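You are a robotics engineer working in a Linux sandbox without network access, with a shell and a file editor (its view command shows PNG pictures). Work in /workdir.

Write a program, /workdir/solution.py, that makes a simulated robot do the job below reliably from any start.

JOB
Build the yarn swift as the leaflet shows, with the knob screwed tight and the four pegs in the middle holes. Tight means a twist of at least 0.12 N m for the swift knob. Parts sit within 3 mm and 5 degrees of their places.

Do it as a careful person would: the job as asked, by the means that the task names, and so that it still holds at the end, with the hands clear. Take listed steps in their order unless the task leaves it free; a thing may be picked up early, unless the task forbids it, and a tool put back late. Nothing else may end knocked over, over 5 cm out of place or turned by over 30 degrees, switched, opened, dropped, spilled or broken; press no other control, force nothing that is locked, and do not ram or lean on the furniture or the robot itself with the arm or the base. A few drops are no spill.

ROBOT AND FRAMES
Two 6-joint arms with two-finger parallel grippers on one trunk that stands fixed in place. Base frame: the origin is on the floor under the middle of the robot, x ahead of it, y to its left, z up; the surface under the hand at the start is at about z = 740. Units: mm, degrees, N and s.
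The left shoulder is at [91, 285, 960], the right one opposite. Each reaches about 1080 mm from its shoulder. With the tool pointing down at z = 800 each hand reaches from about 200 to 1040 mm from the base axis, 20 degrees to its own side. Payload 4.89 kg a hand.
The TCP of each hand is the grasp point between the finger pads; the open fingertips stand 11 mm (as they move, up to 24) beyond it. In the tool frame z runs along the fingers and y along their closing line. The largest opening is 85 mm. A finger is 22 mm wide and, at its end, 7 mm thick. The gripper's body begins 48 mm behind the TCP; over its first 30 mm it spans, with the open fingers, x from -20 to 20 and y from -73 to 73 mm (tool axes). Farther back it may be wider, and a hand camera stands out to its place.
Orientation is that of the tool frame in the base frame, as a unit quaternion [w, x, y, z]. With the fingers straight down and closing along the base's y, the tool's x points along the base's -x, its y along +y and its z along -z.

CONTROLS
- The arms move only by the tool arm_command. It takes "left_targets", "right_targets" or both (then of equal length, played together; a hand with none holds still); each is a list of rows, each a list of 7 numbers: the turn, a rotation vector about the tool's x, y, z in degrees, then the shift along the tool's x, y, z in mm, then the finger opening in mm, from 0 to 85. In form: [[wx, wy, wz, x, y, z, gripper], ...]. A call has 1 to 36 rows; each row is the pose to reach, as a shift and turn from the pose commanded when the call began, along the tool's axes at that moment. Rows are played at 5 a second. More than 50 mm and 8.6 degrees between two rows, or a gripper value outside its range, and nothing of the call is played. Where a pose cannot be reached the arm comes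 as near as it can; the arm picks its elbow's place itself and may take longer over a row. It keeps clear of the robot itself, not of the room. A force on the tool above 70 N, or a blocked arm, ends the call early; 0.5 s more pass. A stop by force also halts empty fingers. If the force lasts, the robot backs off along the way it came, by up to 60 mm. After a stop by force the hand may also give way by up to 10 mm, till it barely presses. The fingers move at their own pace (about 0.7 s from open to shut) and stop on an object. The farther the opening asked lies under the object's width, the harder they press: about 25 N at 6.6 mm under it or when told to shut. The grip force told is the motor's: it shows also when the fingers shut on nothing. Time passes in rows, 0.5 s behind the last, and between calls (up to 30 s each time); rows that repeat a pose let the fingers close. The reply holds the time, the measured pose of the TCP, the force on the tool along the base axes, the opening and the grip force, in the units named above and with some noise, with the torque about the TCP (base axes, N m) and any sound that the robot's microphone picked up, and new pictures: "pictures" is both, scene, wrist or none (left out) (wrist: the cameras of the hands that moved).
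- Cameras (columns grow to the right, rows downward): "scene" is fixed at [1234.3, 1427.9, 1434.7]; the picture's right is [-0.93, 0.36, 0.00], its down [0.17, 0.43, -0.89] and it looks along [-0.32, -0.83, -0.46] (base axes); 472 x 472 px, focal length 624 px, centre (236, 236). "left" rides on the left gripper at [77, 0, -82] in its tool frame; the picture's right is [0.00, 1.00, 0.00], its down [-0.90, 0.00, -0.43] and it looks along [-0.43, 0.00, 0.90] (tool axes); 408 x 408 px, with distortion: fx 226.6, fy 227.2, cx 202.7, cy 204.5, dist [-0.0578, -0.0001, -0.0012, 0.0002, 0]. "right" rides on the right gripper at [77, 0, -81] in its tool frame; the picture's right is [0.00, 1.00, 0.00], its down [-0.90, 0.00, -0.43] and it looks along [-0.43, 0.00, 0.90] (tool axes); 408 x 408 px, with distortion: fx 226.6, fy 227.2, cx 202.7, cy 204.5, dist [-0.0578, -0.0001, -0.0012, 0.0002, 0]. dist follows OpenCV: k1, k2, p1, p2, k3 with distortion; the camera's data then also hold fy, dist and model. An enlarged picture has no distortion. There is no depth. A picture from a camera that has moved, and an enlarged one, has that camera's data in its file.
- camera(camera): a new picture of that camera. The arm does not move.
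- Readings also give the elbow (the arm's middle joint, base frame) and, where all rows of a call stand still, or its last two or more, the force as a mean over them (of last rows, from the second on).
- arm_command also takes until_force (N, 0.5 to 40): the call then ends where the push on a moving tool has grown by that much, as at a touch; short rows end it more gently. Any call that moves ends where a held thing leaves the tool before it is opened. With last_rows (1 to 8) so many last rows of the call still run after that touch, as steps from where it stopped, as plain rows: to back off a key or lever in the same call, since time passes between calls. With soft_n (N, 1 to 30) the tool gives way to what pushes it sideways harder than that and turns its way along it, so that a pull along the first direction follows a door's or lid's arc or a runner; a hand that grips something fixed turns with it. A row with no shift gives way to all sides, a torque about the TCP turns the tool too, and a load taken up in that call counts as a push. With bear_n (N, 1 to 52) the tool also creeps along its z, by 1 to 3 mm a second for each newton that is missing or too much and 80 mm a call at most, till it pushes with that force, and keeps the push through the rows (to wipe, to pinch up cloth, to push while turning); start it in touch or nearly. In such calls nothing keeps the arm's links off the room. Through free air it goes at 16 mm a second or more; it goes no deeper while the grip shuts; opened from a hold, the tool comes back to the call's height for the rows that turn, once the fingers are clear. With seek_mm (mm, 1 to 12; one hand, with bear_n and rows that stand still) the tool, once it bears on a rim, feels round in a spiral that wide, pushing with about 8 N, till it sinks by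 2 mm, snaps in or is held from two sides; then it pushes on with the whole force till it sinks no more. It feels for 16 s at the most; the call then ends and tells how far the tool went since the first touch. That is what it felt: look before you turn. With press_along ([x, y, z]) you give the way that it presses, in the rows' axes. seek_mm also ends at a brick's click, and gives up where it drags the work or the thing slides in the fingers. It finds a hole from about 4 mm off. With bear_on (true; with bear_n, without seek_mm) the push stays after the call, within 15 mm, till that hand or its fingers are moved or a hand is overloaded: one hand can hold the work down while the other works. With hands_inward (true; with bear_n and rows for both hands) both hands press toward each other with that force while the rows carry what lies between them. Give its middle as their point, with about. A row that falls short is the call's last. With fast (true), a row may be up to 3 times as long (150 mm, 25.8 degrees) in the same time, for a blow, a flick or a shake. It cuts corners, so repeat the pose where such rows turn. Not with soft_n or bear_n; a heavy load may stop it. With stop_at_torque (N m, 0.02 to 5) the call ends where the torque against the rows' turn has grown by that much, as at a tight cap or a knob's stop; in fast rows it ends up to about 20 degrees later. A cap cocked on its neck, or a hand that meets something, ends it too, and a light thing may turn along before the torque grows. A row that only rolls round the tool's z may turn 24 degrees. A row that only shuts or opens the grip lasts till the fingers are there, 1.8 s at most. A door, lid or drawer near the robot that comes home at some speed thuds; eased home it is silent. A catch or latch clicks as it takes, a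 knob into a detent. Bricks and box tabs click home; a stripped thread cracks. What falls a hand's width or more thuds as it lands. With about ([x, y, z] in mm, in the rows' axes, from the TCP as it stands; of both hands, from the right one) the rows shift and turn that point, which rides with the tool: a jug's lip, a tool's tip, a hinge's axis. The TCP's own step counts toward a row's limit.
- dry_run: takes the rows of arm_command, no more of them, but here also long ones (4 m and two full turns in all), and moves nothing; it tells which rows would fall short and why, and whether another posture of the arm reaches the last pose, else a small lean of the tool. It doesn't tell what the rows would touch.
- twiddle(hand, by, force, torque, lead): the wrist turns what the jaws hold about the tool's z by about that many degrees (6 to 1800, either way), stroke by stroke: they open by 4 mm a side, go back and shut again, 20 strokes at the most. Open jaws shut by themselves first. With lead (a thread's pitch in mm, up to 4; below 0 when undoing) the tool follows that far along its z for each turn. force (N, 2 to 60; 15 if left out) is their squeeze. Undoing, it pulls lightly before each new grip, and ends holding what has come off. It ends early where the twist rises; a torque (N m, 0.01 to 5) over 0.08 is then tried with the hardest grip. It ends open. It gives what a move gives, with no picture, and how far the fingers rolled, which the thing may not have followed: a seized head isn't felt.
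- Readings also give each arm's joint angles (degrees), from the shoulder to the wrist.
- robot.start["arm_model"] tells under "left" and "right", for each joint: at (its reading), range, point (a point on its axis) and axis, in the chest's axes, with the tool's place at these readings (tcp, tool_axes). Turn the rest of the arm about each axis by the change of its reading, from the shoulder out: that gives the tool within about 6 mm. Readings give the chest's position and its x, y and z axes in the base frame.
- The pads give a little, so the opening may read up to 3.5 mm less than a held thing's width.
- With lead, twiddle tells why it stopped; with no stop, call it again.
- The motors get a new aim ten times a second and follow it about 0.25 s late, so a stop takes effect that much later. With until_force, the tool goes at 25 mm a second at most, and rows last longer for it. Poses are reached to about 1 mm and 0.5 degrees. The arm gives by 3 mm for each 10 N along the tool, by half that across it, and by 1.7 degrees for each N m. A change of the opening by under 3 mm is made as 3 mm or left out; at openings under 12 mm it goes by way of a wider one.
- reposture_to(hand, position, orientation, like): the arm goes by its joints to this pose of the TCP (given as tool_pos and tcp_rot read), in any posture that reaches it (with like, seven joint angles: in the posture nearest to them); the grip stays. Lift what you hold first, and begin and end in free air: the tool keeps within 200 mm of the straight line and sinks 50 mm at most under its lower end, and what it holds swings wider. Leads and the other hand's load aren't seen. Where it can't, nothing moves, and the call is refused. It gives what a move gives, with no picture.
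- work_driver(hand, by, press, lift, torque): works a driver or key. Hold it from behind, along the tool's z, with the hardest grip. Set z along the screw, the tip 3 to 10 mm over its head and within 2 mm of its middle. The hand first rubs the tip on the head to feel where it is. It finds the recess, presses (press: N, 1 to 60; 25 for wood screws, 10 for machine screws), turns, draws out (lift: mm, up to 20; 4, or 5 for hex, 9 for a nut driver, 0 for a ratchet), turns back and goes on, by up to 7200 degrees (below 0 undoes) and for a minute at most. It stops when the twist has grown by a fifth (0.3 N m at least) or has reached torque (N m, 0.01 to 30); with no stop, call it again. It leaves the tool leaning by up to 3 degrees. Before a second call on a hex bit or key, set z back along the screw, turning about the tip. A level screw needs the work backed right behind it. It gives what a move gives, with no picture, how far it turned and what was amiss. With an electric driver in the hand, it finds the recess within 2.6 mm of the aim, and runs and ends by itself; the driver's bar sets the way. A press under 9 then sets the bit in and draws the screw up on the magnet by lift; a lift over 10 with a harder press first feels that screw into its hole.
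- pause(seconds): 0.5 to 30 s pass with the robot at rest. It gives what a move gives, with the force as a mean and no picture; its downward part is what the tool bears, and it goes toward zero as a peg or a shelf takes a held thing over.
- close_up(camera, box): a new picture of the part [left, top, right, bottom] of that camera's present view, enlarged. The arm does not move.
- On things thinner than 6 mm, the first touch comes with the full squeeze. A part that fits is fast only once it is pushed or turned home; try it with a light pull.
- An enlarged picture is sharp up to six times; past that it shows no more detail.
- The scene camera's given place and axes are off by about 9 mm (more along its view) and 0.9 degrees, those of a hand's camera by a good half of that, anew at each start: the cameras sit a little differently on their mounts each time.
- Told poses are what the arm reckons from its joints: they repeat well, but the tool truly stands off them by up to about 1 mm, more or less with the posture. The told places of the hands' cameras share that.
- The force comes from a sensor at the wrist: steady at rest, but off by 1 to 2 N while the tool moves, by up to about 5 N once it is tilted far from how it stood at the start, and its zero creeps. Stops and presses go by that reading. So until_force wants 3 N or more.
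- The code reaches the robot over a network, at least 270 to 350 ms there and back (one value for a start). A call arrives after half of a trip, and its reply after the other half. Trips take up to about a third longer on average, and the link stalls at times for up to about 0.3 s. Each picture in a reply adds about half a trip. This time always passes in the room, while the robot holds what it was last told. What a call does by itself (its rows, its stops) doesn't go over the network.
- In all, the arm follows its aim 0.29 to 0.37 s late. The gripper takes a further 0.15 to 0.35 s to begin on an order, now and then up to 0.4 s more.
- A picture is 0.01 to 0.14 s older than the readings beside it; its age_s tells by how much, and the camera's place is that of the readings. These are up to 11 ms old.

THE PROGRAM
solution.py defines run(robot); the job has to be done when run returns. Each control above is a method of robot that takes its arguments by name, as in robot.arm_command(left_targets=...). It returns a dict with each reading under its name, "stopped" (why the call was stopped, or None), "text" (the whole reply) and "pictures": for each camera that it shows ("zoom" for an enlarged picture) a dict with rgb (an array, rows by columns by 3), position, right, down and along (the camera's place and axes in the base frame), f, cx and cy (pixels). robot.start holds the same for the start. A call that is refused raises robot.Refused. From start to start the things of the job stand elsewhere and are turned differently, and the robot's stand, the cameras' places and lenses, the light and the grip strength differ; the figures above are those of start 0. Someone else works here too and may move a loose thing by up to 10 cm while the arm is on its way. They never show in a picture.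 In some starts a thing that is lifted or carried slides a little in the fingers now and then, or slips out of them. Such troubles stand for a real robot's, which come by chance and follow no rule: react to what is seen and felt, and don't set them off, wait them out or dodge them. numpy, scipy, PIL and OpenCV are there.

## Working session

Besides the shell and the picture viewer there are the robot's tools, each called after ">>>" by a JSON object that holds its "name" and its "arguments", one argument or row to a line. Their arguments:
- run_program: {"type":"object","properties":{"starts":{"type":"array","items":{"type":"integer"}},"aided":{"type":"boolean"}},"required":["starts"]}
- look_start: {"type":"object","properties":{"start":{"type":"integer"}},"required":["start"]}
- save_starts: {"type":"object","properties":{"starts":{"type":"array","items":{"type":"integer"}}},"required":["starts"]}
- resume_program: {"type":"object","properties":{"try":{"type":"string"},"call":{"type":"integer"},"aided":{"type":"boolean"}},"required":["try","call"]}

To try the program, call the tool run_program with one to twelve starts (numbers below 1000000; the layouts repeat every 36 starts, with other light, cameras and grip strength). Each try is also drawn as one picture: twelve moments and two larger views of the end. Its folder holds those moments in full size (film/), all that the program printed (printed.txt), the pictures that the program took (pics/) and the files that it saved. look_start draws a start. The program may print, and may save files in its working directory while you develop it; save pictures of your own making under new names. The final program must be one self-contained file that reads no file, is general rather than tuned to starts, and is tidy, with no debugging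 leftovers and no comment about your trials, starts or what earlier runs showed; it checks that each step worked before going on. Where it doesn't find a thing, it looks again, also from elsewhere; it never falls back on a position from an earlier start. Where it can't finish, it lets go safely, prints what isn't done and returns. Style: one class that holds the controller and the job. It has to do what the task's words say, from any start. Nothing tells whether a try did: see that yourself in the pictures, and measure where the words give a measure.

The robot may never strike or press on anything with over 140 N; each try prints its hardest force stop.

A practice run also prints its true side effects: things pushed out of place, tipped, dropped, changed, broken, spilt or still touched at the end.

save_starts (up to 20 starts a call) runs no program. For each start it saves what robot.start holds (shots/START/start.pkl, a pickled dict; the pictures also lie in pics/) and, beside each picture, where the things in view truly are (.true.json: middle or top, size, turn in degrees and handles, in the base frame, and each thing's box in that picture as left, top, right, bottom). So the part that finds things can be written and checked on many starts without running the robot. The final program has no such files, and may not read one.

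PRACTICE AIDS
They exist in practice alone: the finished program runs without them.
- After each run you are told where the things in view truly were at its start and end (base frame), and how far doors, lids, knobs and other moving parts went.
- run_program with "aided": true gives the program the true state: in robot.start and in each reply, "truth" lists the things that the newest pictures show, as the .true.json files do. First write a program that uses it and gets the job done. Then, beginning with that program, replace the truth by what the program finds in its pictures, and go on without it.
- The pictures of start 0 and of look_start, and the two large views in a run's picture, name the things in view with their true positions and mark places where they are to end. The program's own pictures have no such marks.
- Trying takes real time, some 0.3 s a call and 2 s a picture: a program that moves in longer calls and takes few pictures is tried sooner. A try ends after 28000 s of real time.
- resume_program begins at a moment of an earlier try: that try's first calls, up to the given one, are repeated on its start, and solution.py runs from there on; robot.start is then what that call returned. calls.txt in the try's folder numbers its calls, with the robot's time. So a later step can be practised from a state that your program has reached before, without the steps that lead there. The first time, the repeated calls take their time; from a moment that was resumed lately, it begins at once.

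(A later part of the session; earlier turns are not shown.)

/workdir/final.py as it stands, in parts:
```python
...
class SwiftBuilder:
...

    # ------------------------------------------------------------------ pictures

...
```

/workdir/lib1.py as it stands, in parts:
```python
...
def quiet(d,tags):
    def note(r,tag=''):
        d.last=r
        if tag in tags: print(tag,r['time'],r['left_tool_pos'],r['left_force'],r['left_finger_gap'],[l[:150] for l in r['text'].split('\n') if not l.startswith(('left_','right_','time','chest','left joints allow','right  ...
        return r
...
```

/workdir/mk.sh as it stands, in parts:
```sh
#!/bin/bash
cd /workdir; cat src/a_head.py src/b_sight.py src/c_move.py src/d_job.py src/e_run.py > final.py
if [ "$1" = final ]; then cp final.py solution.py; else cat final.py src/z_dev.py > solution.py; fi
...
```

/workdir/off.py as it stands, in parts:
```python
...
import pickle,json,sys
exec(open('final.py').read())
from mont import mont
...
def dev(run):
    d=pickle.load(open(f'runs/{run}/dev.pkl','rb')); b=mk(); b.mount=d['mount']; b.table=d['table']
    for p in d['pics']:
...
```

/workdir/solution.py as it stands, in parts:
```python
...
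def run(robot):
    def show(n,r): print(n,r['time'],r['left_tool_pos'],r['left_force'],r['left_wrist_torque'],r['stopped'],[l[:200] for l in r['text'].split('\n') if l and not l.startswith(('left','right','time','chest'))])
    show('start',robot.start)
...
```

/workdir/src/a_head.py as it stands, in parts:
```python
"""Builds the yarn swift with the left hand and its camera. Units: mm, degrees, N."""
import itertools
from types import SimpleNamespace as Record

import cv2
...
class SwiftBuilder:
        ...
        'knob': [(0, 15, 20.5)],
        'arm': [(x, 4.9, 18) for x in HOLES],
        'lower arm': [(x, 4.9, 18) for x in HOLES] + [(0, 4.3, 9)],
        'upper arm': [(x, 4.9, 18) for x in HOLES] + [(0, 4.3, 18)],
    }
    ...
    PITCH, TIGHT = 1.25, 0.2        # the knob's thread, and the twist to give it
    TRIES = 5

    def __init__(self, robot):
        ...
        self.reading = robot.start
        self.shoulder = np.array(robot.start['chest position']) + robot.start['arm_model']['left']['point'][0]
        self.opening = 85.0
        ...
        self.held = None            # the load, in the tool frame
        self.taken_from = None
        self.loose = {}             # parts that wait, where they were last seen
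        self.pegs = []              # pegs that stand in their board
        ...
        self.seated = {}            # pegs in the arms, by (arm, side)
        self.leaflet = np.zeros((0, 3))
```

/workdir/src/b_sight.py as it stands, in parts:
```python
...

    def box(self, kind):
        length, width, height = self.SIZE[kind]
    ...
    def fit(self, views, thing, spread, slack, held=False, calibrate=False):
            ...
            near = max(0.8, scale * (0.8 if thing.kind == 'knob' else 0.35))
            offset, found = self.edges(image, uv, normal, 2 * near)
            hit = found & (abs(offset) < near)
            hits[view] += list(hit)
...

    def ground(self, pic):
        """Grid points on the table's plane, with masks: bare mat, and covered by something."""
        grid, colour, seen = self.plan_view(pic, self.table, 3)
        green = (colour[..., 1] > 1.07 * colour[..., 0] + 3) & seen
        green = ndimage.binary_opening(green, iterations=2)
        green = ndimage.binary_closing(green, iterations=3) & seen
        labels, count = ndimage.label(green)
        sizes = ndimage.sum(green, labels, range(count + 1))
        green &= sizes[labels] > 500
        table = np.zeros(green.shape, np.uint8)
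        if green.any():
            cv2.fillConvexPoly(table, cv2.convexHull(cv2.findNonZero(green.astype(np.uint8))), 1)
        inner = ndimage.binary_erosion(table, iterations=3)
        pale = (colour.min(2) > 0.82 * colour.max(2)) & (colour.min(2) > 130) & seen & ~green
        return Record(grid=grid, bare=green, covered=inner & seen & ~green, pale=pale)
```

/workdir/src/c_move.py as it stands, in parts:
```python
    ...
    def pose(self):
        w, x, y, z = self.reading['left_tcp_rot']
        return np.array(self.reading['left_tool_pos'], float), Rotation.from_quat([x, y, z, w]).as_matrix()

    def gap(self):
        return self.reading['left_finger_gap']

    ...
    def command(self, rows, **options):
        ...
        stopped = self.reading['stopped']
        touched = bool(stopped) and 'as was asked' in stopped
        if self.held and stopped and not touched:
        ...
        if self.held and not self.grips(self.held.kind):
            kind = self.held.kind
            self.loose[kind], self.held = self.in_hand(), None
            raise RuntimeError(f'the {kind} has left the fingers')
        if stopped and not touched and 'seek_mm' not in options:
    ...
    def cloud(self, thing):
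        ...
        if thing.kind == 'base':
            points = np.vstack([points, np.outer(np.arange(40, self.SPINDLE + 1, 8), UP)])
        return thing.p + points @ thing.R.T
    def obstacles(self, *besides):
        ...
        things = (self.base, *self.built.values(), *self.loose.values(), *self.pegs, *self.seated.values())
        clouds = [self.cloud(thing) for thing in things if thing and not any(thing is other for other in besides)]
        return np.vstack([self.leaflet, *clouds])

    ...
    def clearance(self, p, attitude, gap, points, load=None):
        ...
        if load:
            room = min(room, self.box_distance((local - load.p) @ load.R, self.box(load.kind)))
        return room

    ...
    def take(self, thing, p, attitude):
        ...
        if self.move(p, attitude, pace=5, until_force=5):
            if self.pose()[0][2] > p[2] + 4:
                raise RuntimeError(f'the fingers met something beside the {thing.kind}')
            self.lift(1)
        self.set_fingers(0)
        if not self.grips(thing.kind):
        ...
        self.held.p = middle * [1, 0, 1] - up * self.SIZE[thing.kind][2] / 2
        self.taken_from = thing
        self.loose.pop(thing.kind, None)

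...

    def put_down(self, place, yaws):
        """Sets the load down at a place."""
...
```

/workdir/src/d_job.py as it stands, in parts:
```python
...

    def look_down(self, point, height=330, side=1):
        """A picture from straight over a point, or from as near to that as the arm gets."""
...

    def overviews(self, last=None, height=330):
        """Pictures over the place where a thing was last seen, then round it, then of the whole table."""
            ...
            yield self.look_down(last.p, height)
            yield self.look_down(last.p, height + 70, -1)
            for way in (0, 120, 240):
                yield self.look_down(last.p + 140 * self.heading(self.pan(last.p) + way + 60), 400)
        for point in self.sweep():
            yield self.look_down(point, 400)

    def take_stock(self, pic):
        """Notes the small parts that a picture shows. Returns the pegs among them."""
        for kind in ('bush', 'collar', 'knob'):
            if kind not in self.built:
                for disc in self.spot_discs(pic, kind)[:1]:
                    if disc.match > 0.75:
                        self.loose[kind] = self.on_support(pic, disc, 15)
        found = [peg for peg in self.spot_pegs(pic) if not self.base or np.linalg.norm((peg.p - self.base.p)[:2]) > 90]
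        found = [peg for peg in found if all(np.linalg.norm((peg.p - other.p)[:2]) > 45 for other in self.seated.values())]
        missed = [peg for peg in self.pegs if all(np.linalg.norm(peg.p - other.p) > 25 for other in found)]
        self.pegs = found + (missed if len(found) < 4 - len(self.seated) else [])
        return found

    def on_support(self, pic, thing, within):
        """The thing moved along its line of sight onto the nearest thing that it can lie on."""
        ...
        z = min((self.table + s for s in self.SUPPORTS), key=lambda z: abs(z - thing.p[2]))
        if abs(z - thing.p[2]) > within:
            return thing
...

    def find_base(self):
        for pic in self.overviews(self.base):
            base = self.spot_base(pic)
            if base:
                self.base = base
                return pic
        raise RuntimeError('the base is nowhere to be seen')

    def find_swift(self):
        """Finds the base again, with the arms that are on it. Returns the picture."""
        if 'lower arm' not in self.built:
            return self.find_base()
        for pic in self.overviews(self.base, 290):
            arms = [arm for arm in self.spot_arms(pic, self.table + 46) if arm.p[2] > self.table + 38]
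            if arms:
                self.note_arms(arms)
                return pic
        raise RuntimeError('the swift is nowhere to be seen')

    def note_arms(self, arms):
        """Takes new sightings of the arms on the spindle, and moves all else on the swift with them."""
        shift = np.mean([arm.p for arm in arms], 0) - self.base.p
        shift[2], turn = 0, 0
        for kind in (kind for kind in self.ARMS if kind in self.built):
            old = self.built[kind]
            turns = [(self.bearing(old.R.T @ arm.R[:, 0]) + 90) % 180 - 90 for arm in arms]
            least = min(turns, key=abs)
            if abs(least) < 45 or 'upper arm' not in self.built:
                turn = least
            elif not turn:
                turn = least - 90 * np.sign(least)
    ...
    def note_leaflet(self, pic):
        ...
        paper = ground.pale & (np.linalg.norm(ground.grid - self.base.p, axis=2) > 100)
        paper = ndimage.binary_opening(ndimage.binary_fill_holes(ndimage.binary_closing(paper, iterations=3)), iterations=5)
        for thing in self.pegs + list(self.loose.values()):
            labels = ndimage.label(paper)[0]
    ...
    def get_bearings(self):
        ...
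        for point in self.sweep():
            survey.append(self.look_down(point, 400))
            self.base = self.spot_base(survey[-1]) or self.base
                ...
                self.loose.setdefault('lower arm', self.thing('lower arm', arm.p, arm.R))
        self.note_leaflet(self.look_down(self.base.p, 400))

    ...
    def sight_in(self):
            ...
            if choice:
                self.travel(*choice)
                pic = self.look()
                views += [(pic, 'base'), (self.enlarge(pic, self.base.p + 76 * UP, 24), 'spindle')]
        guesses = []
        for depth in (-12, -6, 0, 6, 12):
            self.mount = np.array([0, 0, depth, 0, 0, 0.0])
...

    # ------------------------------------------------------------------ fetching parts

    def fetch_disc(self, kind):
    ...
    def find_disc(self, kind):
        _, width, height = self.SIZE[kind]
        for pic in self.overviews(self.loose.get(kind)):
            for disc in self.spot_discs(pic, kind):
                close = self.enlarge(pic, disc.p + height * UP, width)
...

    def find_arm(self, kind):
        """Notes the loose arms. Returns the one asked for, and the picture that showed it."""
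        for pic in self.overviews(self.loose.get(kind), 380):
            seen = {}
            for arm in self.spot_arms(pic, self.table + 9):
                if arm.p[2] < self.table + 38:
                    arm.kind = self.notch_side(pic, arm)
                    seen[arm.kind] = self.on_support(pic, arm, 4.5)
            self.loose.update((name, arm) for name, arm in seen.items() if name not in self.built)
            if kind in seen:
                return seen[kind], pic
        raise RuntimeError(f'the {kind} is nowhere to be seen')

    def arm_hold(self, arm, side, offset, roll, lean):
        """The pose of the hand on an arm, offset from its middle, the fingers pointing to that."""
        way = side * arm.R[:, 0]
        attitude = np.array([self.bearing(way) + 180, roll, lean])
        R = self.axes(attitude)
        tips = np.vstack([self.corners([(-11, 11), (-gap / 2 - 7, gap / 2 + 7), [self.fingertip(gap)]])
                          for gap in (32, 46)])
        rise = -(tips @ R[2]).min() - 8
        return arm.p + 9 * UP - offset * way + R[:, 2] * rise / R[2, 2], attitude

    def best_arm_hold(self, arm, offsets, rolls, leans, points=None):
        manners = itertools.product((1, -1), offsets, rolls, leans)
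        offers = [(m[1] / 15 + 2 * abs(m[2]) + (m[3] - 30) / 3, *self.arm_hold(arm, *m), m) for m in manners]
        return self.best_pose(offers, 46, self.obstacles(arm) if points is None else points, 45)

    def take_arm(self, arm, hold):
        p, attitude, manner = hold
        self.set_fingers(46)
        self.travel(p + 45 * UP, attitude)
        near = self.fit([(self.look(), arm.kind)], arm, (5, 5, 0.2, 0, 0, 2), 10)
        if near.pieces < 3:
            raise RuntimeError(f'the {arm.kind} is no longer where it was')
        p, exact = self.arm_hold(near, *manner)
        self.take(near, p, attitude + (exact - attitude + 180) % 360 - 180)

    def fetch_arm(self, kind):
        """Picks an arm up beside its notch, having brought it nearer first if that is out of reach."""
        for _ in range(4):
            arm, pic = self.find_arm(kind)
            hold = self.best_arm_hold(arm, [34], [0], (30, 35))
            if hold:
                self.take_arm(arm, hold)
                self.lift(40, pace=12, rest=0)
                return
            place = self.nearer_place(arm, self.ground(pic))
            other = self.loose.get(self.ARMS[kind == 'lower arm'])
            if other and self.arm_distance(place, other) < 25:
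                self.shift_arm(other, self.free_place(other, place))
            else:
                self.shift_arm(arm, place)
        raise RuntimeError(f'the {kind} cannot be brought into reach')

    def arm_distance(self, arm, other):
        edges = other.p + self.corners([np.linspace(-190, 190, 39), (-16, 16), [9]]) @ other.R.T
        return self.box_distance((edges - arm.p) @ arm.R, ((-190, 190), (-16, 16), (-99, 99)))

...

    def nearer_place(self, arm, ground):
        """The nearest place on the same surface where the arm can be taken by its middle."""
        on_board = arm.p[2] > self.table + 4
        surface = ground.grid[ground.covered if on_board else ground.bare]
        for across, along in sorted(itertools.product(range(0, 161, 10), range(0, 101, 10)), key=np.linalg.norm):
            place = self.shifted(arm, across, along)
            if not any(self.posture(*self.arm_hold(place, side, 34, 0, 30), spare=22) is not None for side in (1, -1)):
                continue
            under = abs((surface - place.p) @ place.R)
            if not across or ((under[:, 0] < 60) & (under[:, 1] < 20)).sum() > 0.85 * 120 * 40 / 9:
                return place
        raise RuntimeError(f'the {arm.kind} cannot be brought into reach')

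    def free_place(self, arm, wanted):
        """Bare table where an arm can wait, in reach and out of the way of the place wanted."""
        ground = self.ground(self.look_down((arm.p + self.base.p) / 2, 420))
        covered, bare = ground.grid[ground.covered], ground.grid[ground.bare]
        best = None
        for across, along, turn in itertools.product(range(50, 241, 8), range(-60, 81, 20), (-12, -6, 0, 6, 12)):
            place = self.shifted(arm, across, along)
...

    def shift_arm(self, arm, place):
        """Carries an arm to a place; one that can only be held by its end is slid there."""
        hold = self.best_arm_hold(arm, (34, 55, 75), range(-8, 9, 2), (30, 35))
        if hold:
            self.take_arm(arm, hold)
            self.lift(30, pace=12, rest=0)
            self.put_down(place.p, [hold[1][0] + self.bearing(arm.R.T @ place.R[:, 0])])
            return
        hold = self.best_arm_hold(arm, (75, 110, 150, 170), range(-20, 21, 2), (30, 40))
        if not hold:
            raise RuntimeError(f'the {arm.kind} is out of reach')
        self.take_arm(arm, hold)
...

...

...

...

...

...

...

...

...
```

```bash
cd /workdir && cp -r src src_v1 && cat > e1.py <<'E'
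from ed import *
# ---------------- head
sub('a_head.py',"""        'arm': [(x, 4.9, 18) for x in HOLES],
        'lower arm': [(x, 4.9, 18) for x in HOLES] + [(0, 4.3, 9)],
        'upper arm': [(x, 4.9, 18) for x in HOLES] + [(0, 4.3, 18)],""","""        'arm': [(x, 5.2, 18) for x in HOLES],
        'lower arm': [(x, 5.2, 18) for x in HOLES] + [(0, 4.3, 9)],
        'upper arm': [(x, 5.2, 18) for x in HOLES] + [(0, 4.3, 18)],""")
sub('a_head.py',"    TRIES = 5\n","    AWKWARD = 25                    # the cost from which on the base had better stand elsewhere\n    TRIES = 8\n")
sub('a_head.py',"        self.taken_from = None\n","        self.taken_at = None        # the pose of the hand where it took the load\n")
sub('a_head.py',"        self.leaflet = np.zeros((0, 3))\n","        self.leaflet = np.zeros((0, 3))\n        self.bumps = []             # where the fingertips met something unforeseen\n")
# ---------------- sight
sub('b_sight.py',"""    def box(self, kind):""","""    def pointing(self, kind, p, down):
        \"\"\"A thing whose axis, from its top to its underside, runs along down.\"\"\"
        tilt = np.degrees(np.arctan2(np.hypot(*down[:2]), -down[2]))
        return self.thing(kind, p, Rotation.from_euler('ZY', [self.bearing(down), -tilt], degrees=True).as_matrix())

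    @staticmethod
    def tilt(thing):
        return np.degrees(np.arccos(np.clip(thing.R[2, 2], -1, 1)))

    def box(self, kind):""")
sub('b_sight.py',"""            offset, found = self.edges(image, uv, normal, 2 * near)
            hit =""","""            offset, found = self.edges(image, uv, normal, 2 * near + 0.5)
            if 'arm' in thing.kind and found.any():
                offset -= np.clip(np.median(offset[found]), -1.2, 1.2)    # blur makes holes look smaller
            hit =""")
func('b_sight.py','spot_arms','''
    def spot_fallen_pegs(self, pic):
        """Pegs that lie or lean somewhere, the likeliest first."""
        found = []
        for height, slope in ((9.5, 0), (30, 0), (73, 0), (60, -0.5), (9.5, 0.5), (110, -1.3)):
            downs = [(self.heading(way) + slope * UP) / np.hypot(1, slope) for way in range(0, 360, 6)]
            for ball, down in self.peg_spots(pic, self.table + height, downs)[:3]:
                peg = self.fit([(pic, 'peg')], self.pointing('peg', ball, down), (8, 8, 8, 5, 5, 0), 4)
                stands = any(np.linalg.norm(self.project(pic, peg.p) - self.project(pic, other.p)) < 6
                             for other in (*self.pegs, *self.seated.values()))
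                if peg.match > 0.6 and not stands and -15 < peg.p[2] - self.table < 200:
                    found.append(peg)
        return sorted(found, key=lambda peg: -peg.match)

    def arm_guesses(self, pic, z):
        """Where an arm's two middle holes may be, going by the rows of three holes near height z."""
        grid, colour, seen = self.plan_view(pic, z, 1.5)
        red = np.sqrt(colour[..., 0] + 10)
        depth = np.sort(self.disc_means(red, 1.5, 7.5, 12, 8), 0)[1] - self.disc_means(red, 1.5, 0, 3.5)[0]
        holes, eye = self.peaks(depth * seen, grid, 9, 1.0, 60), self.camera(pic)[0]
        rows = [((first + last) / 2, (last - first) / 70) for first, last in itertools.combinations(holes, 2)
                if 52 < np.linalg.norm(last - first) < 92
                and np.linalg.norm(holes - (first + last) / 2, axis=1).min() < 3]
        for (middle, way), side in itertools.product(rows, (1, -1)):
            apart = np.linalg.norm(middle + np.outer([235, 270, 305], side * way)[:, None] - holes, axis=2)
            index, hole = np.unravel_index(apart.argmin(), apart.shape)
            if apart.min() < 13:
                way = (holes[hole] - middle) / (235 + 35 * index)
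                yield [eye + (end - eye) / np.linalg.norm(way) for end in (middle, middle + 270 * way)]
        for pair, slope in itertools.product(itertools.combinations(rows, 2), (0, -0.15, 0.15, -0.3, 0.3)):
            line = (pair[1][0] - pair[0][0]) / np.linalg.norm(pair[1][0] - pair[0][0] + 1e-9)
            if all(np.linalg.norm(np.cross(way, line)) < 0.1 for _, way in pair):
                along = line * np.sqrt(1 - slope ** 2) + slope * UP
                ends = [eye + (middle - eye) * abs(along @ line - slope * ((middle - eye) @ line) / (z - eye[2]))
                        / np.linalg.norm(way) for middle, way in pair]
                if np.linalg.norm(ends[1] - ends[0] - 270 * along) < 32:
                    yield ends

    def spot_arms(self, pic, z):
        """The arms whose undersides are near height z."""
        found = []
        for first, last in self.arm_guesses(pic, z + 18):
            way = (last - first) / np.linalg.norm(last - first)
            R = Rotation.from_euler('ZY', [np.arctan2(way[1], way[0]), -np.arcsin(way[2])]).as_matrix()
            guess = self.thing('arm', (first + last) / 2 - 18 * R[:, 2], R)
            if any(abs(arm.R[:, 0] @ way) > 0.9 and np.linalg.norm((arm.p - guess.p)[:2]) < 25 for arm in found):
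                continue
            for pitch in (0, 5) if way[2] == 0 else (5,):
                arm = self.fit([(pic, 'arm')], guess, (5, 5, 8, 0, pitch, 3), 3)
                if arm.pieces >= 4 and arm.match > 0.7:
                    found.append(arm)
                    break
        return found
''')
func('b_sight.py','ground','''
    def ground(self, pic):
        """Grid points on the table's plane, with masks: bare mat, covered by something, and pale."""
        grid, colour, seen = self.plan_view(pic, self.table, 3)
        green = (colour[..., 1] > 1.07 * colour[..., 0] + 3) & seen
        green = ndimage.binary_opening(green, iterations=2)
        green = ndimage.binary_closing(green, iterations=3) & seen
        labels, count = ndimage.label(green)
        sizes = ndimage.sum(green, labels, range(count + 1))
        green &= sizes[labels] > 500
        table = np.zeros(green.shape, np.uint8)
        if green.any():
            cv2.fillConvexPoly(table, cv2.convexHull(cv2.findNonZero(green.astype(np.uint8))), 1)
        inner = ndimage.binary_erosion(table, iterations=3)
        pale = (colour.min(2) > 0.82 * colour.max(2)) & (colour.min(2) > 130) & seen & ~green
        return Record(grid=grid, bare=green, covered=inner & seen & ~green, pale=pale)

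    @staticmethod
    def depth_in(ground, mask):
        """A function that tells how far points lie inside a mask of the ground."""
        depth = 3 * ndimage.distance_transform_edt(mask)

        def at(points):
            cells = ((points - ground.grid[0, 0]) / 3).round().astype(int).clip(0, len(depth) - 1)
            return depth[cells[..., 1], cells[..., 0]]
        return at
''')
# ---------------- move
sub('c_move.py',"""            kind = self.held.kind
            self.loose[kind], self.held = self.in_hand(), None
            raise RuntimeError(f'the {kind} has left the fingers')""","""            lost, self.held = self.in_hand(), None
            self.loose[lost.kind] = self.thing(lost.kind, np.r_[lost.p[:2], self.table])
            raise RuntimeError(f'the {lost.kind} has left the fingers')""")
sub('c_move.py',"""            points = np.vstack([points, np.outer(np.arange(40, self.SPINDLE + 1, 8), UP)])""",
"""            points = np.vstack([points, self.ring(76, 12), np.outer(np.arange(40, self.SPINDLE + 1, 8), UP)])""")
sub('c_move.py',"""        clouds = [self.cloud(thing) for thing in things if thing and not any(thing is other for other in besides)]
        return np.vstack([self.leaflet, *clouds])""","""        clouds = [self.cloud(thing) for thing in things if thing and all(thing is not other for other in besides)]
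        return np.vstack([self.leaflet, *self.bumps, *clouds])""")
sub('c_move.py',"""            room = min(room, self.box_distance((local - load.p) @ load.R, self.box(load.kind)))
""","""            lowest = p[2] + ((load.p + self.corners(self.box(load.kind)) @ load.R.T) @ R[2]).min()
            room = min(room, self.box_distance((local - load.p) @ load.R, self.box(load.kind)),
                       max(lowest - self.table - 15, 8))
""")
sub('c_move.py',"""            if self.pose()[0][2] > p[2] + 4:
                raise""","""            if self.pose()[0][2] > p[2] + 4:
                tips = self.corners([(-6, 6), (-self.gap() / 2 - 4, self.gap() / 2 + 4), [self.fingertip(self.gap())]])
                self.bumps.append(self.pose()[0] + tips @ self.pose()[1].T)
                raise""")
sub('c_move.py',"""        self.taken_from = thing
""","""        self.taken_at = self.pose()[0], self.attitude()
""")
func('c_move.py','put_down','''
    def put_down(self, p, attitude):
        """Sets the load down where the hand, in this pose, has it on its support."""
        attitude = self.posture(p, attitude, -10)
        if attitude is None:
            raise RuntimeError(f'the place for the {self.held.kind} is out of reach')
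        self.travel(p + 30 * UP, attitude)
        self.settle(p + 22 * UP, attitude)
        self.lift(-50, pace=3, until_force=4)
        thing = self.release()
        self.loose[thing.kind] = thing

    def put_back(self):
        if self.held:
            self.put_down(*self.taken_at)

    def draw_out(self):
        """Lifts the load, after sliding it out from under whatever is over it."""
        p, attitude, points = self.pose()[0] + 2 * UP, self.attitude(), self.obstacles()

        def room(way):
            stops = [(p + way / 8, attitude), (p + way, attitude), (p + way + 70 * UP, attitude)]
            return min(min(self.clearance(q, a, self.gap(), points, self.held), self.reach(q, a) + 8, 6)
                       for q, a in self.poses_along(stops))

        ways = [np.zeros(3)] + [far * self.heading(way) for far in (25, 50, 90, 140) for way in range(0, 360, 30)]
        way = max(ways, key=lambda way: room(way) - np.linalg.norm(way) / 100)
        if way.any():
            self.lift(2, rest=0)
            self.move(p + way, pace=6, until_force=8)
        self.lift(40, pace=6, until_force=10)
''')
E
python3 e1.py
python3 - <<'E'
import re
s=open('/workdir/src/d_job.py').read()
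print([m for m in re.findall(r'def (\w+)',s)])
E
```

```text
['look_down', 'sweep', 'overviews', 'take_stock', 'on_support', 'find_base', 'find_swift', 'note_arms', 'hole', 'note_leaflet', 'get_bearings', 'park_right_hand', 'sight_in', 'fetch_disc', 'find_disc', 'find_arm', 'arm_hold', 'best_arm_hold', 'take_arm', 'fetch_arm', 'arm_distance', 'shifted', 'nearer_place', 'free_place', 'shift_arm', 'check_load', 'check_spindle', 'line_up', 'slide_on', 'height_on_spindle', 'along_arms', 'go_over_spindle', 'fit_disc', 'cross_costs', 'arm_ways', 'arm_is_on', 'fit_arm', 'start_knob', 'screw_knob', 'peg_lean', 'fetch_peg', 'aim_peg', 'peg_stands', 'fit_peg', 'next_hole', 'attempt', 'draw_back', 'build']
```

```bash
cd /workdir && cat > e2.py <<'E'
from ed import *
sub('b_sight.py',"270 * along) < 32","270 * along) < 40")
J='d_job.py'
sub(J,"def overviews(self, last=None, height=330):","def overviews(self, last=None, height=380):")
sub(J,"yield self.look_down(last.p, height + 70, -1)","yield self.look_down(last.p, 410, -1)")
sub(J,"def look_down(self, point, height=330, side=1):","def look_down(self, point, height=400, side=1):")
func(J,'take_stock','''
    def take_stock(self, pic):
        """Notes the small parts that a picture shows. Returns the pegs in their board among them."""
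        for kind in ('bush', 'collar', 'knob'):
            if kind not in self.built:
                for disc in self.spot_discs(pic, kind)[:1]:
                    if disc.match > 0.75:
                        self.loose[kind] = self.on_support(pic, disc, 15)
        others = [(self.base, 90)] * bool(self.base) + [(peg, 45) for peg in self.seated.values()]
        found = [peg for peg in self.spot_pegs(pic) if all(self.apart(peg, other) > far for other, far in others)]
        missed = [peg for peg in self.pegs if all(self.apart(peg, other) > 25 for other in found)]
        self.pegs = found + (missed if len(found) < 4 - len(self.seated) else [])
        return found
''')
sub('b_sight.py',"""    @staticmethod
    def tilt(thing):""","""    @staticmethod
    def apart(thing, other):
        return np.linalg.norm((thing.p - other.p)[:2])

    @staticmethod
    def tilt(thing):""")
sub('b_sight.py',"np.linalg.norm((arm.p - guess.p)[:2]) < 25","self.apart(arm, guess) < 25")
sub('b_sight.py',"all(np.linalg.norm(peg.p - other.p) > 25 for other in found)","all(self.apart(peg, other) > 25 for other in found)")
sub(J,"        if abs(z - thing.p[2]) > within:","        if abs(z - thing.p[2]) > within or self.tilt(thing) > 1:")
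func(J,'find_base','''
    def find_base(self):
        for pic in self.overviews(self.base):
            base = self.spot_base(pic)
            if base:
                self.note_swift(base.p)
                return pic
        raise RuntimeError('the base is nowhere to be seen')
''')
func(J,'find_swift','''
    def find_swift(self):
        """Finds the base again, with the arms that are on it."""
        if 'lower arm' in self.built:
            for pic in self.overviews(self.base):
                arms = self.arms_on_seat(pic)
                if arms:
                    self.note_arm(min(arms, key=lambda arm: self.apart(arm, self.base)))
                    return
        self.find_base()

    def arms_on_seat(self, pic):
        seat = self.table + self.SEAT['lower arm']
        return [arm for arm in self.spot_arms(pic, seat) if abs(arm.p[2] - seat) < 4.5 and self.tilt(arm) < 3]

    def note_swift(self, p, turn=0):
        """Notes that the spindle stands at p, and that all on it has turned."""
        for thing in (self.base, *self.built.values()):
            thing.p, thing.R = np.r_[p[:2], thing.p[2]], self.turned(turn) @ thing.R
        for hole, peg in self.seated.items():
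            peg.p = self.hole(*hole) + self.SHOULDER * UP
''')
func(J,'note_arms','''
    def note_arm(self, arm):
        """Takes a new sighting of one of the arms on the spindle."""
        period = 90 if 'upper arm' in self.built else 180
        turn = self.bearing(self.built['lower arm'].R.T @ arm.R[:, 0])
        self.note_swift(arm.p, (turn + period / 2) % period - period / 2)
''')
sub(J,"""        paper = ndimage.binary_opening(ndimage.binary_fill_holes(ndimage.binary_closing(paper, iterations=3)), iterations=5)
""","""        paper = ndimage.binary_fill_holes(ndimage.binary_closing(paper, iterations=3))
        paper = ndimage.binary_opening(paper, iterations=5)
""")
sub(J,"survey.append(self.look_down(point, 400))","survey.append(self.look_down(point))")
sub(J,"self.note_leaflet(self.look_down(self.base.p, 400))","self.note_leaflet(self.look_down(self.base.p))")
sub(J,"            yield self.look_down(point, 400)","            yield self.look_down(point)")
sub(J,"+ way + 60), 400)","+ way + 60))")
sub(J,"""    # ------------------------------------------------------------------ fetching parts
""",'''    def site_cost(self, centre):
        """How awkward it would be to build the swift with its spindle here."""
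        points = self.obstacles(self.base, *self.built.values())
        turning = max(self.awkwardness(centre + 110 * UP, (self.pan(centre) + twist, 0, 0), 60, points, 90)
                      for twist in range(-150, 151, 50))
        return turning if np.isinf(turning) else turning + self.cross_costs(centre, range(0, 360, 10)).sum(1).min()

    def make_room(self):
        """Slides the base by its spindle to a better place nearby, if it stands in an awkward one."""
        here = self.site_cost(self.base.p)
        if here < self.AWKWARD:
            return
        ground = self.ground(self.look_down(self.base.p))
        own = np.linalg.norm(ground.grid - self.base.p, axis=2) < 100
        room = self.depth_in(ground, ~ground.covered | own)
        shifts = [far * self.heading(way) for far in (20, 40, 65, 90, 120) for way in range(0, 360, 30)]
        sites = [(self.site_cost(self.base.p + shift) + np.linalg.norm(shift) / 6, shift)
                 for shift in shifts if min(room(self.base.p + np.outer([0.5, 1], shift))) > 84]
        cost, shift = min(sites, key=lambda site: site[0], default=(np.inf, None))
        if cost >= here:
            return
        self.put_back()
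        self.find_base()
        top, offers = self.base.p + 70 * UP, []
        for yaw, lean in itertools.product(range(0, 360, 15), (0, 20, 40)):
            offers.append((lean / 5, top - 12 * self.axes((yaw, 0, lean))[:, 2], (yaw, 0, lean)))
        choice = self.best_pose(offers, 34, self.obstacles(self.base, *self.built.values()), 45)
        if not choice:
            raise RuntimeError('the base is out of reach')
        p, attitude = choice
        self.set_fingers(34)
        self.travel(p + 45 * UP, attitude)
        if not self.check_spindle(self.look()):
            raise RuntimeError('the spindle cannot be made out')
        self.take(self.thing('spindle', self.base.p), p + self.base.p + 70 * UP - top, attitude)
        try:
            self.move(self.pose()[0] + shift + 1.5 * UP, pace=4, until_force=15)
        finally:
            self.held = None
            self.set_fingers(34)
            self.lift(45, pace=20)
            self.loose.pop('spindle', None)
        self.base.p = self.base.p + shift
        self.note_leaflet(self.find_base())

    # ------------------------------------------------------------------ fetching parts
''')
sub(J,"for pic in self.overviews(self.loose.get(kind)):\n            for disc","for pic in self.overviews(self.loose.get(kind), 330):\n            for disc")
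func(J,'find_arm','''
    def find_arm(self, kind):
        """Notes the loose arms. Returns the one asked for, and the picture that showed it."""
        seat = self.thing('arm', self.base.p + self.SEAT['lower arm'] * UP)
        for pic in self.overviews(self.loose.get(kind)):
            seen = {}
            for arm in self.spot_arms(pic, self.table + 9) + self.spot_arms(pic, seat.p[2]):
                if 'lower arm' not in self.built or self.apart(arm, seat) > 8 or arm.p[2] > seat.p[2] + 4.5:
                    if all(self.apart(arm, other) > 15 for other in seen.values()):
                        arm.kind = self.notch_side(pic, arm)
                        seen[arm.kind] = self.on_support(pic, arm, 4.5)
            self.loose.update((name, arm) for name, arm in seen.items() if name not in self.built)
            if kind in seen:
                return seen[kind], pic
        raise RuntimeError(f'the {kind} is nowhere to be seen')
''')
func(J,'arm_hold','''
    def arm_hold(self, arm, side, offset, roll, lean):
        """The pose of the hand on an arm, offset from its middle, the fingers pointing to that."""
        R = self.axes((90 + 90 * side, roll, lean))
        tips = np.vstack([self.corners([(-11, 11), (-gap / 2 - 7, gap / 2 + 7), [self.fingertip(gap)]])
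                          for gap in (32, 46)])
        rise = -(tips @ R[2]).min() - 8
        way = side * arm.R[:, 0]
        return (arm.p + arm.R @ ([-offset * side, 0, 9] + R[:, 2] * rise / R[2, 2]),
                np.array([self.bearing(way) + 180, roll, lean + np.degrees(np.arcsin(way[2]))]))

    def in_reach(self, arm):
        return any(self.posture(*self.arm_hold(arm, side, 34, 0, 30), spare=22) is not None for side in (1, -1))
''')
func(J,'take_arm','''
    def take_arm(self, arm, hold):
        p, attitude, manner = hold
        lies_flat = arm.p[2] < self.table + 21 and self.tilt(arm) < 1
        self.set_fingers(46)
        self.travel(p + 45 * UP, attitude)
        near = self.fit([(self.look(), arm.kind)], arm, (5, 5, 0.2, 0, 0, 2) if lies_flat else (5, 5, 4, 0, 3, 2), 10)
        if near.pieces < 3:
            raise RuntimeError(f'the {arm.kind} is no longer where it was')
        p, exact = self.arm_hold(near, *manner)
        self.take(near, p, attitude + (exact - attitude + 180) % 360 - 180)
''')
func(J,'fetch_arm','''
    def fetch_arm(self, kind):
        """Picks an arm up beside its notch, having laid it better first if the hand cannot get there."""
        for _ in range(4):
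            arm, pic = self.find_arm(kind)
            hold = self.best_arm_hold(arm, [34], [0], (30, 35))
            if hold:
                self.take_arm(arm, hold)
                self.lift(40, pace=12, rest=0)
                return
            place = None if self.in_reach(arm) else self.nearer_place(arm, self.ground(pic))
            other = self.loose.get(self.ARMS[kind == 'lower arm'])
            if not place:
                self.shift_arm(arm, self.free_place(arm))
            elif other and self.arm_distance(place, other) < 25:
                self.shift_arm(other, self.free_place(other, place))
            else:
                self.shift_arm(arm, place)
        raise RuntimeError(f'the {kind} cannot be brought into reach')
''')
func(J,'shifted','''
    def shifted(self, arm, across, along, turn=0):
        """The arm moved toward the robot, across its length and along it, and laid level."""
        R = self.turned(self.bearing(arm.R[:, 0]))
        toward = np.sign(R.T @ (self.shoulder - arm.p))
        return self.thing(arm.kind, arm.p + R @ ([along, across, 0] * toward), self.turned(turn) @ R)
''')
func(J,'nearer_place','''
    def nearer_place(self, arm, ground):
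        """The nearest place on the same surface where the arm can be taken by its middle, or None."""
        on_board = arm.p[2] > self.table + 4
        surface = ground.grid[ground.covered if on_board else ground.bare]
        for across, along in sorted(itertools.product(range(0, 161, 10), range(0, 101, 10)), key=np.linalg.norm):
            place = self.shifted(arm, across, along)
            if (across or along) and self.in_reach(place):
                under = abs((surface - place.p) @ place.R)
                if not across or ((under[:, 0] < 60) & (under[:, 1] < 20)).sum() > 0.85 * 120 * 40 / 9:
                    return place
        return None
''')
func(J,'free_place','''
    def free_place(self, arm, wanted=None):
        """Bare table where an arm can wait, in reach and out of the way of the place wanted."""
        ground = self.ground(self.look_down((arm.p + self.base.p) / 2, 420))
        itself = (abs((self.at_height_of(ground.grid, arm) - arm.p) @ arm.R)[..., :2] < [196, 22]).all(2)
        free, bare = self.depth_in(ground, ~ground.covered | itself), self.depth_in(ground, ground.bare | itself)
        stations = np.linspace(-190, 190, 39)
        places = []
        for across, along, turn in itertools.product(range(-240, 241, 8), range(-180, 181, 20),
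                                                     (0, -6, 6, -12, 12, -30, 30, -60, 60, 90)):
            place = self.shifted(arm, across, along, turn)
            place.p[2] = self.table
            line = place.p + np.outer(stations, place.R[:, 0])
            room = (free(line) - np.where(abs(stations) < 95, 34, 16)).min()
            if room > 2 and bare(line[11:-11]).min() > 12:
                from_base = np.linalg.norm(line - self.base.p, axis=1).min()
                cost = 0.05 * (abs(along) + abs(across)) + 0.3 * abs(turn) - 5 * min(room, 14) - 0.3 * min(from_base, 200)
                places.append((cost, place))
        others = self.obstacles(arm)
        for _, place in sorted(places, key=lambda place: place[0]):
            if self.in_reach(place) and (not wanted or self.arm_distance(place, wanted) > 30):
                if self.best_arm_hold(place, [34], [0], (30, 35), others):
                    return place
        raise RuntimeError(f'there is no room to lay the {arm.kind} aside')
''')
sub(J,"""        ground = self.ground(self.look_down((arm.p + self.base.p) / 2, 420))
        itself = (abs((self.at_height_of(ground.grid, arm) - arm.p) @ arm.R)[..., :2] < [196, 22]).all(2)
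        free, bare = self.depth_in(ground, ~ground.covered | itself), self.depth_in(ground, ground.bare | itself)
""","""        ground = self.ground(self.look_down((arm.p + self.base.p) / 2, 420))
        free, bare = self.depth_in(ground, ~ground.covered), self.depth_in(ground, ground.bare)
""")
func(J,'shift_arm','''
    def shift_arm(self, arm, place):
        """Carries an arm to a place; one that can only be held by its end is slid there."""
        hold = self.best_arm_hold(arm, (34, 55, 75), range(-8, 9, 2), (30, 35))
        if hold:
            self.take_arm(arm, hold)
            self.lift(30, pace=12, rest=0)
            self.put_down(*self.arm_hold(place, *hold[2]))
            return
        hold = self.best_arm_hold(arm, (75, 110, 150, 170), range(-20, 21, 2), (30, 40))
        if not hold:
            raise RuntimeError(f'the {arm.kind} is out of reach')
        self.take_arm(arm, hold)
        self.move(self.pose()[0] + (place.p - arm.p) * [1, 1, 0] + UP, pace=5, until_force=12)
        self.loose[arm.kind] = self.thing(arm.kind, np.r_[self.release().p[:2], place.p[2]], arm.R)
''')
sub(J,"""            self.note_arms([arm])
        else:""","""            self.note_arm(arm)
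        else:""")
sub(J,"            self.base.p = base.p\n        close","            self.note_swift(base.p)\n        close")
sub(J,"            self.base.p = tip.p\n","            self.note_swift(tip.p)\n")
sub(J,"""                    yaw = self.attitude()[0] + self.bearing(self.in_hand().R.T @ self.built['lower arm'].R[:, 0]) % 180 - 90
""","""                    across = self.bearing(self.in_hand().R.T @ self.built['lower arm'].R[:, 0])
                    yaw = self.attitude()[0] + across % 180 - 90
""")
func(J,'slide_on','''
    def slide_on(self):
        """Lowers the load down the spindle, feeling for the way where it catches, and lets go."""
        kind = self.held.kind
        seat = self.table + self.SEAT[kind]
        down = [float(x) for x in -self.pose()[1][2]]
        for force, feel in ((4, 0), (8, 0), (8, 3), (8, 2)):
            if feel:
                self.command(np.zeros((8, 6)), bear_n=6, seek_mm=feel, press_along=down)
            if self.in_hand().p[2] > seat + 2:
                self.lift(seat - 3 - self.in_hand().p[2], pace=2.5, until_force=force)
            if self.in_hand().p[2] < seat + (4 if kind != 'bush' else 10):
                break
        if self.in_hand().p[2] > seat + (12 if kind != 'upper arm' else 7):
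            raise RuntimeError(f'the {kind} does not go down the spindle')
        self.note_swift(self.release().p)
''')
func(J,'height_on_spindle','''
    def height_on_spindle(self, kind):
        """From over the spindle: how far the bush, collar or knob stands over its seat; inf if it is not there."""
        _, width, height = self.SIZE[kind]
        self.set_fingers(60)
        pic = self.look()
        if not self.check_spindle(pic):
            raise RuntimeError('the spindle cannot be made out')
        seat = self.thing(kind, self.base.p + self.SEAT[kind] * UP)
        close = self.enlarge(pic, seat.p + height * UP, width / 2 + 12)
        seen = self.fit([(close, kind)], seat, (0.2, 0.2, 8, 0, 0, 0), 8)
        return seen.p[2] - seat.p[2] if seen.match > 0.5 and seen.p[2] > seat.p[2] - 6 else np.inf
''')
sub(J,"""        self.travel(*choice)
        if not self.check_spindle(self.look()):
            raise RuntimeError('the spindle cannot be made out')

    def fit_disc""","""        self.travel(*choice)

    def fit_disc""")
func(J,'fit_disc','''
    def fit_disc(self, kind, again):
        """Steps 2 and 5: the bush or the collar goes on the spindle."""
        off = np.inf
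        if again:
            self.find_swift()
        if kind == 'bush':
            self.make_room()
        if again and not self.held:
            self.go_over_spindle(140)
            off = self.height_on_spindle(kind)
        if off > 3.5:
            if not self.held:
                self.fetch_disc(kind)
            self.line_up(self.along_arms)
            self.slide_on()
            self.loose[kind] = self.thing(kind, self.base.p)
            if self.height_on_spindle(kind) > 3.5:
                raise RuntimeError(f'the {kind} is not on its seat')
        self.note_built(kind)

    def note_built(self, kind, R=np.eye(3)):
        self.loose.pop(kind, None)
        self.built[kind] = self.thing(kind, self.base.p + self.SEAT[kind] * UP, R)
''')
func(J,'arm_is_on','''
    def arm_is_on(self, kind):
        """Looks, from two sides if need be, whether the arm lies on its seat, and notes it if so."""
        for pic in itertools.islice(self.overviews(self.base), 2):
            arms = [arm for arm in self.arms_on_seat(pic) if self.apart(arm, self.base) < 10]
            if kind == 'lower arm' and arms:
                self.note_swift(arms[0].p)
                self.note_built(kind, self.turned(self.bearing(arms[0].R[:, 0])))
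                return True
            if len(arms) == 2 and self.apart(*arms) < 4 and abs(arms[0].R[:, 0] @ arms[1].R[:, 0]) < 0.06:
                self.note_built(kind, self.turned(90) @ self.built['lower arm'].R)
                self.note_arm(arms[0])
                return True
        return False
''')
func(J,'fit_arm','''
    def fit_arm(self, kind, again):
        """Steps 3 and 4: the arm with its notch up, then the other one crosswise into it."""
        if again:
            self.find_swift()
            if not self.held and self.arm_is_on(kind):
                return
        if kind == 'lower arm':
            self.make_room()
        if not self.held:
            self.fetch_arm(kind)
        self.line_up(self.arm_ways)
        self.slide_on()
        if not self.arm_is_on(kind):
            self.loose[kind] = self.thing(kind, self.base.p)
            raise RuntimeError(f'the {kind} is not on its seat')
''')
func(J,'start_knob','''
    def start_knob(self):
        """Turns the knob on to its thread, tries it with a light pull, and only then lets go."""
        pan = self.pan(self.base.p)
        self.line_up(lambda: [way for way in self.along_arms() if 58 < (way[1] - pan) % 360 < 160])
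        self.lift(-14, pace=1, until_force=4)
        axis = -self.held.R[:, 2]
        self.command([[*15 * k * axis, 0, 0, 0] for k in range(1, 15)] if axis[2] > 0.9999 else
                     [[*8 * k * axis, 0, 0, 0] for k in range(1, 27)],
                     bear_n=4, about=[float(x) for x in self.held.p])
        if not self.lift(6, pace=0.7, until_force=3):
            raise RuntimeError('the knob has not caught its thread')
        self.loose['knob'] = self.release()
''')
func(J,'screw_knob','''
    def screw_knob(self, again):
        """Step 6: the knob is started on the thread and turned till it is tight."""
        off = np.inf
        if again:
            self.find_swift()
        if again and not self.held:
            self.go_over_spindle(155)
            off = self.height_on_spindle('knob')
        if off > 9:
            if not self.held:
                self.fetch_disc('knob')
            self.start_knob()
            self.go_over_spindle(155)
            off = self.height_on_spindle('knob')
            if off > 9:
                raise RuntimeError('the knob is not on its thread')
        knob = self.thing('knob', self.base.p + (self.SEAT['knob'] + max(off, 0)) * UP)
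        self.set_fingers(48)
        self.take(knob, knob.p + (7.5 + self.fingertip(32)) * UP, self.attitude() * [1, 0, 0])
        self.held, stopped = None, None
        for _ in range(5):
            self.reading = self.robot.twiddle(hand='left', by=1800, lead=self.PITCH, torque=self.TIGHT)
            self.opening, stopped = self.gap(), self.reading['stopped']
            if stopped:
                break
        self.lift(45, pace=20)
        self.find_swift()
        self.go_over_spindle(155)
        if 'torque asked' not in (stopped or '') or self.height_on_spindle('knob') > 4.5:
            raise RuntimeError('the knob is not screwed tight')
        self.note_built('knob')
''')
func(J,'fetch_peg','''
    def fetch_peg(self, lean):
        """Takes a peg by its ball and draws it out of the board."""
        last = self.thing('peg', np.mean([peg.p for peg in self.pegs], 0)) if self.pegs else None
        for pic in self.overviews(last, 360):
            pegs = sorted(self.take_stock(pic), key=lambda peg: self.apart(peg, self.base))
            if pegs:
                break
        else:
            self.pegs, self.loose['peg'] = [], self.thing('peg', self.base.p)
            raise RuntimeError('no peg is left in the board')
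        for peg in pegs:
            offers = [(0, peg.p - 6 * self.axes((yaw, 0, lean))[:, 2], (yaw, 0, lean)) for yaw in range(0, 360, 10)]
            choice = self.best_pose(offers, 38, self.obstacles(peg), 60)
            if choice:
                break
        else:
            raise RuntimeError('the hand cannot get at a peg')
        p, attitude = choice
        self.set_fingers(38)
        self.travel(p + 45 * UP, attitude)
        close = self.enlarge(self.look(), peg.p - 35 * UP, 50)
        near = self.fit([(close, 'seated peg')], peg, (5, 5, 0.3, 1, 1, 0), 10)
        if near.match < 0.6:
            raise RuntimeError('the peg is no longer where it was')
        self.take(near, p + near.p - peg.p, attitude)
        self.pegs = [other for other in self.pegs if other is not peg]
        if self.lift(24, pace=4, until_force=10):
            raise RuntimeError('the peg does not come out of its board')

    def find_fallen_peg(self):
        """A peg that is neither in the board nor in the swift, measured from two sides, or None."""
        for pic in self.overviews(self.loose.pop('peg'), 330):
            self.take_stock(pic)
            for peg in self.spot_fallen_pegs(pic)[:2]:
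                first = self.enlarge(pic, peg.p - 55 * peg.R[:, 2], 85)
                peg = self.fit([(first, 'peg')], peg, (8, 8, 8, 5, 5, 0), 4)
                if peg.match > 0.55:
                    middle = peg.p - 55 * peg.R[:, 2]
                    for way in (90, -90, 0):
                        aside = middle + 90 * self.heading(self.bearing(peg.R[:, 2]) + way)
                        second = self.enlarge(self.look_down(aside, 270), middle, 95)
                        guesses = [self.thing('peg', self.at_height(first, peg.p, peg.p[2] + dz), peg.R)
                                   for dz in (0, -20, 20, -40, 40)]
                        both = max((self.fit([(first, 'peg'), (second, 'peg')], guess, (8, 8, 8, 8, 8, 0), 10)
                                    for guess in guesses), key=lambda guess: guess.match)
                        if both.match > 0.55:
                            self.loose['peg'] = self.pointing('peg', both.p, -both.R[:, 2])
                            return self.loose['peg']
                    break
            if len(self.pegs) + len(self.seated) >= 4:
                break
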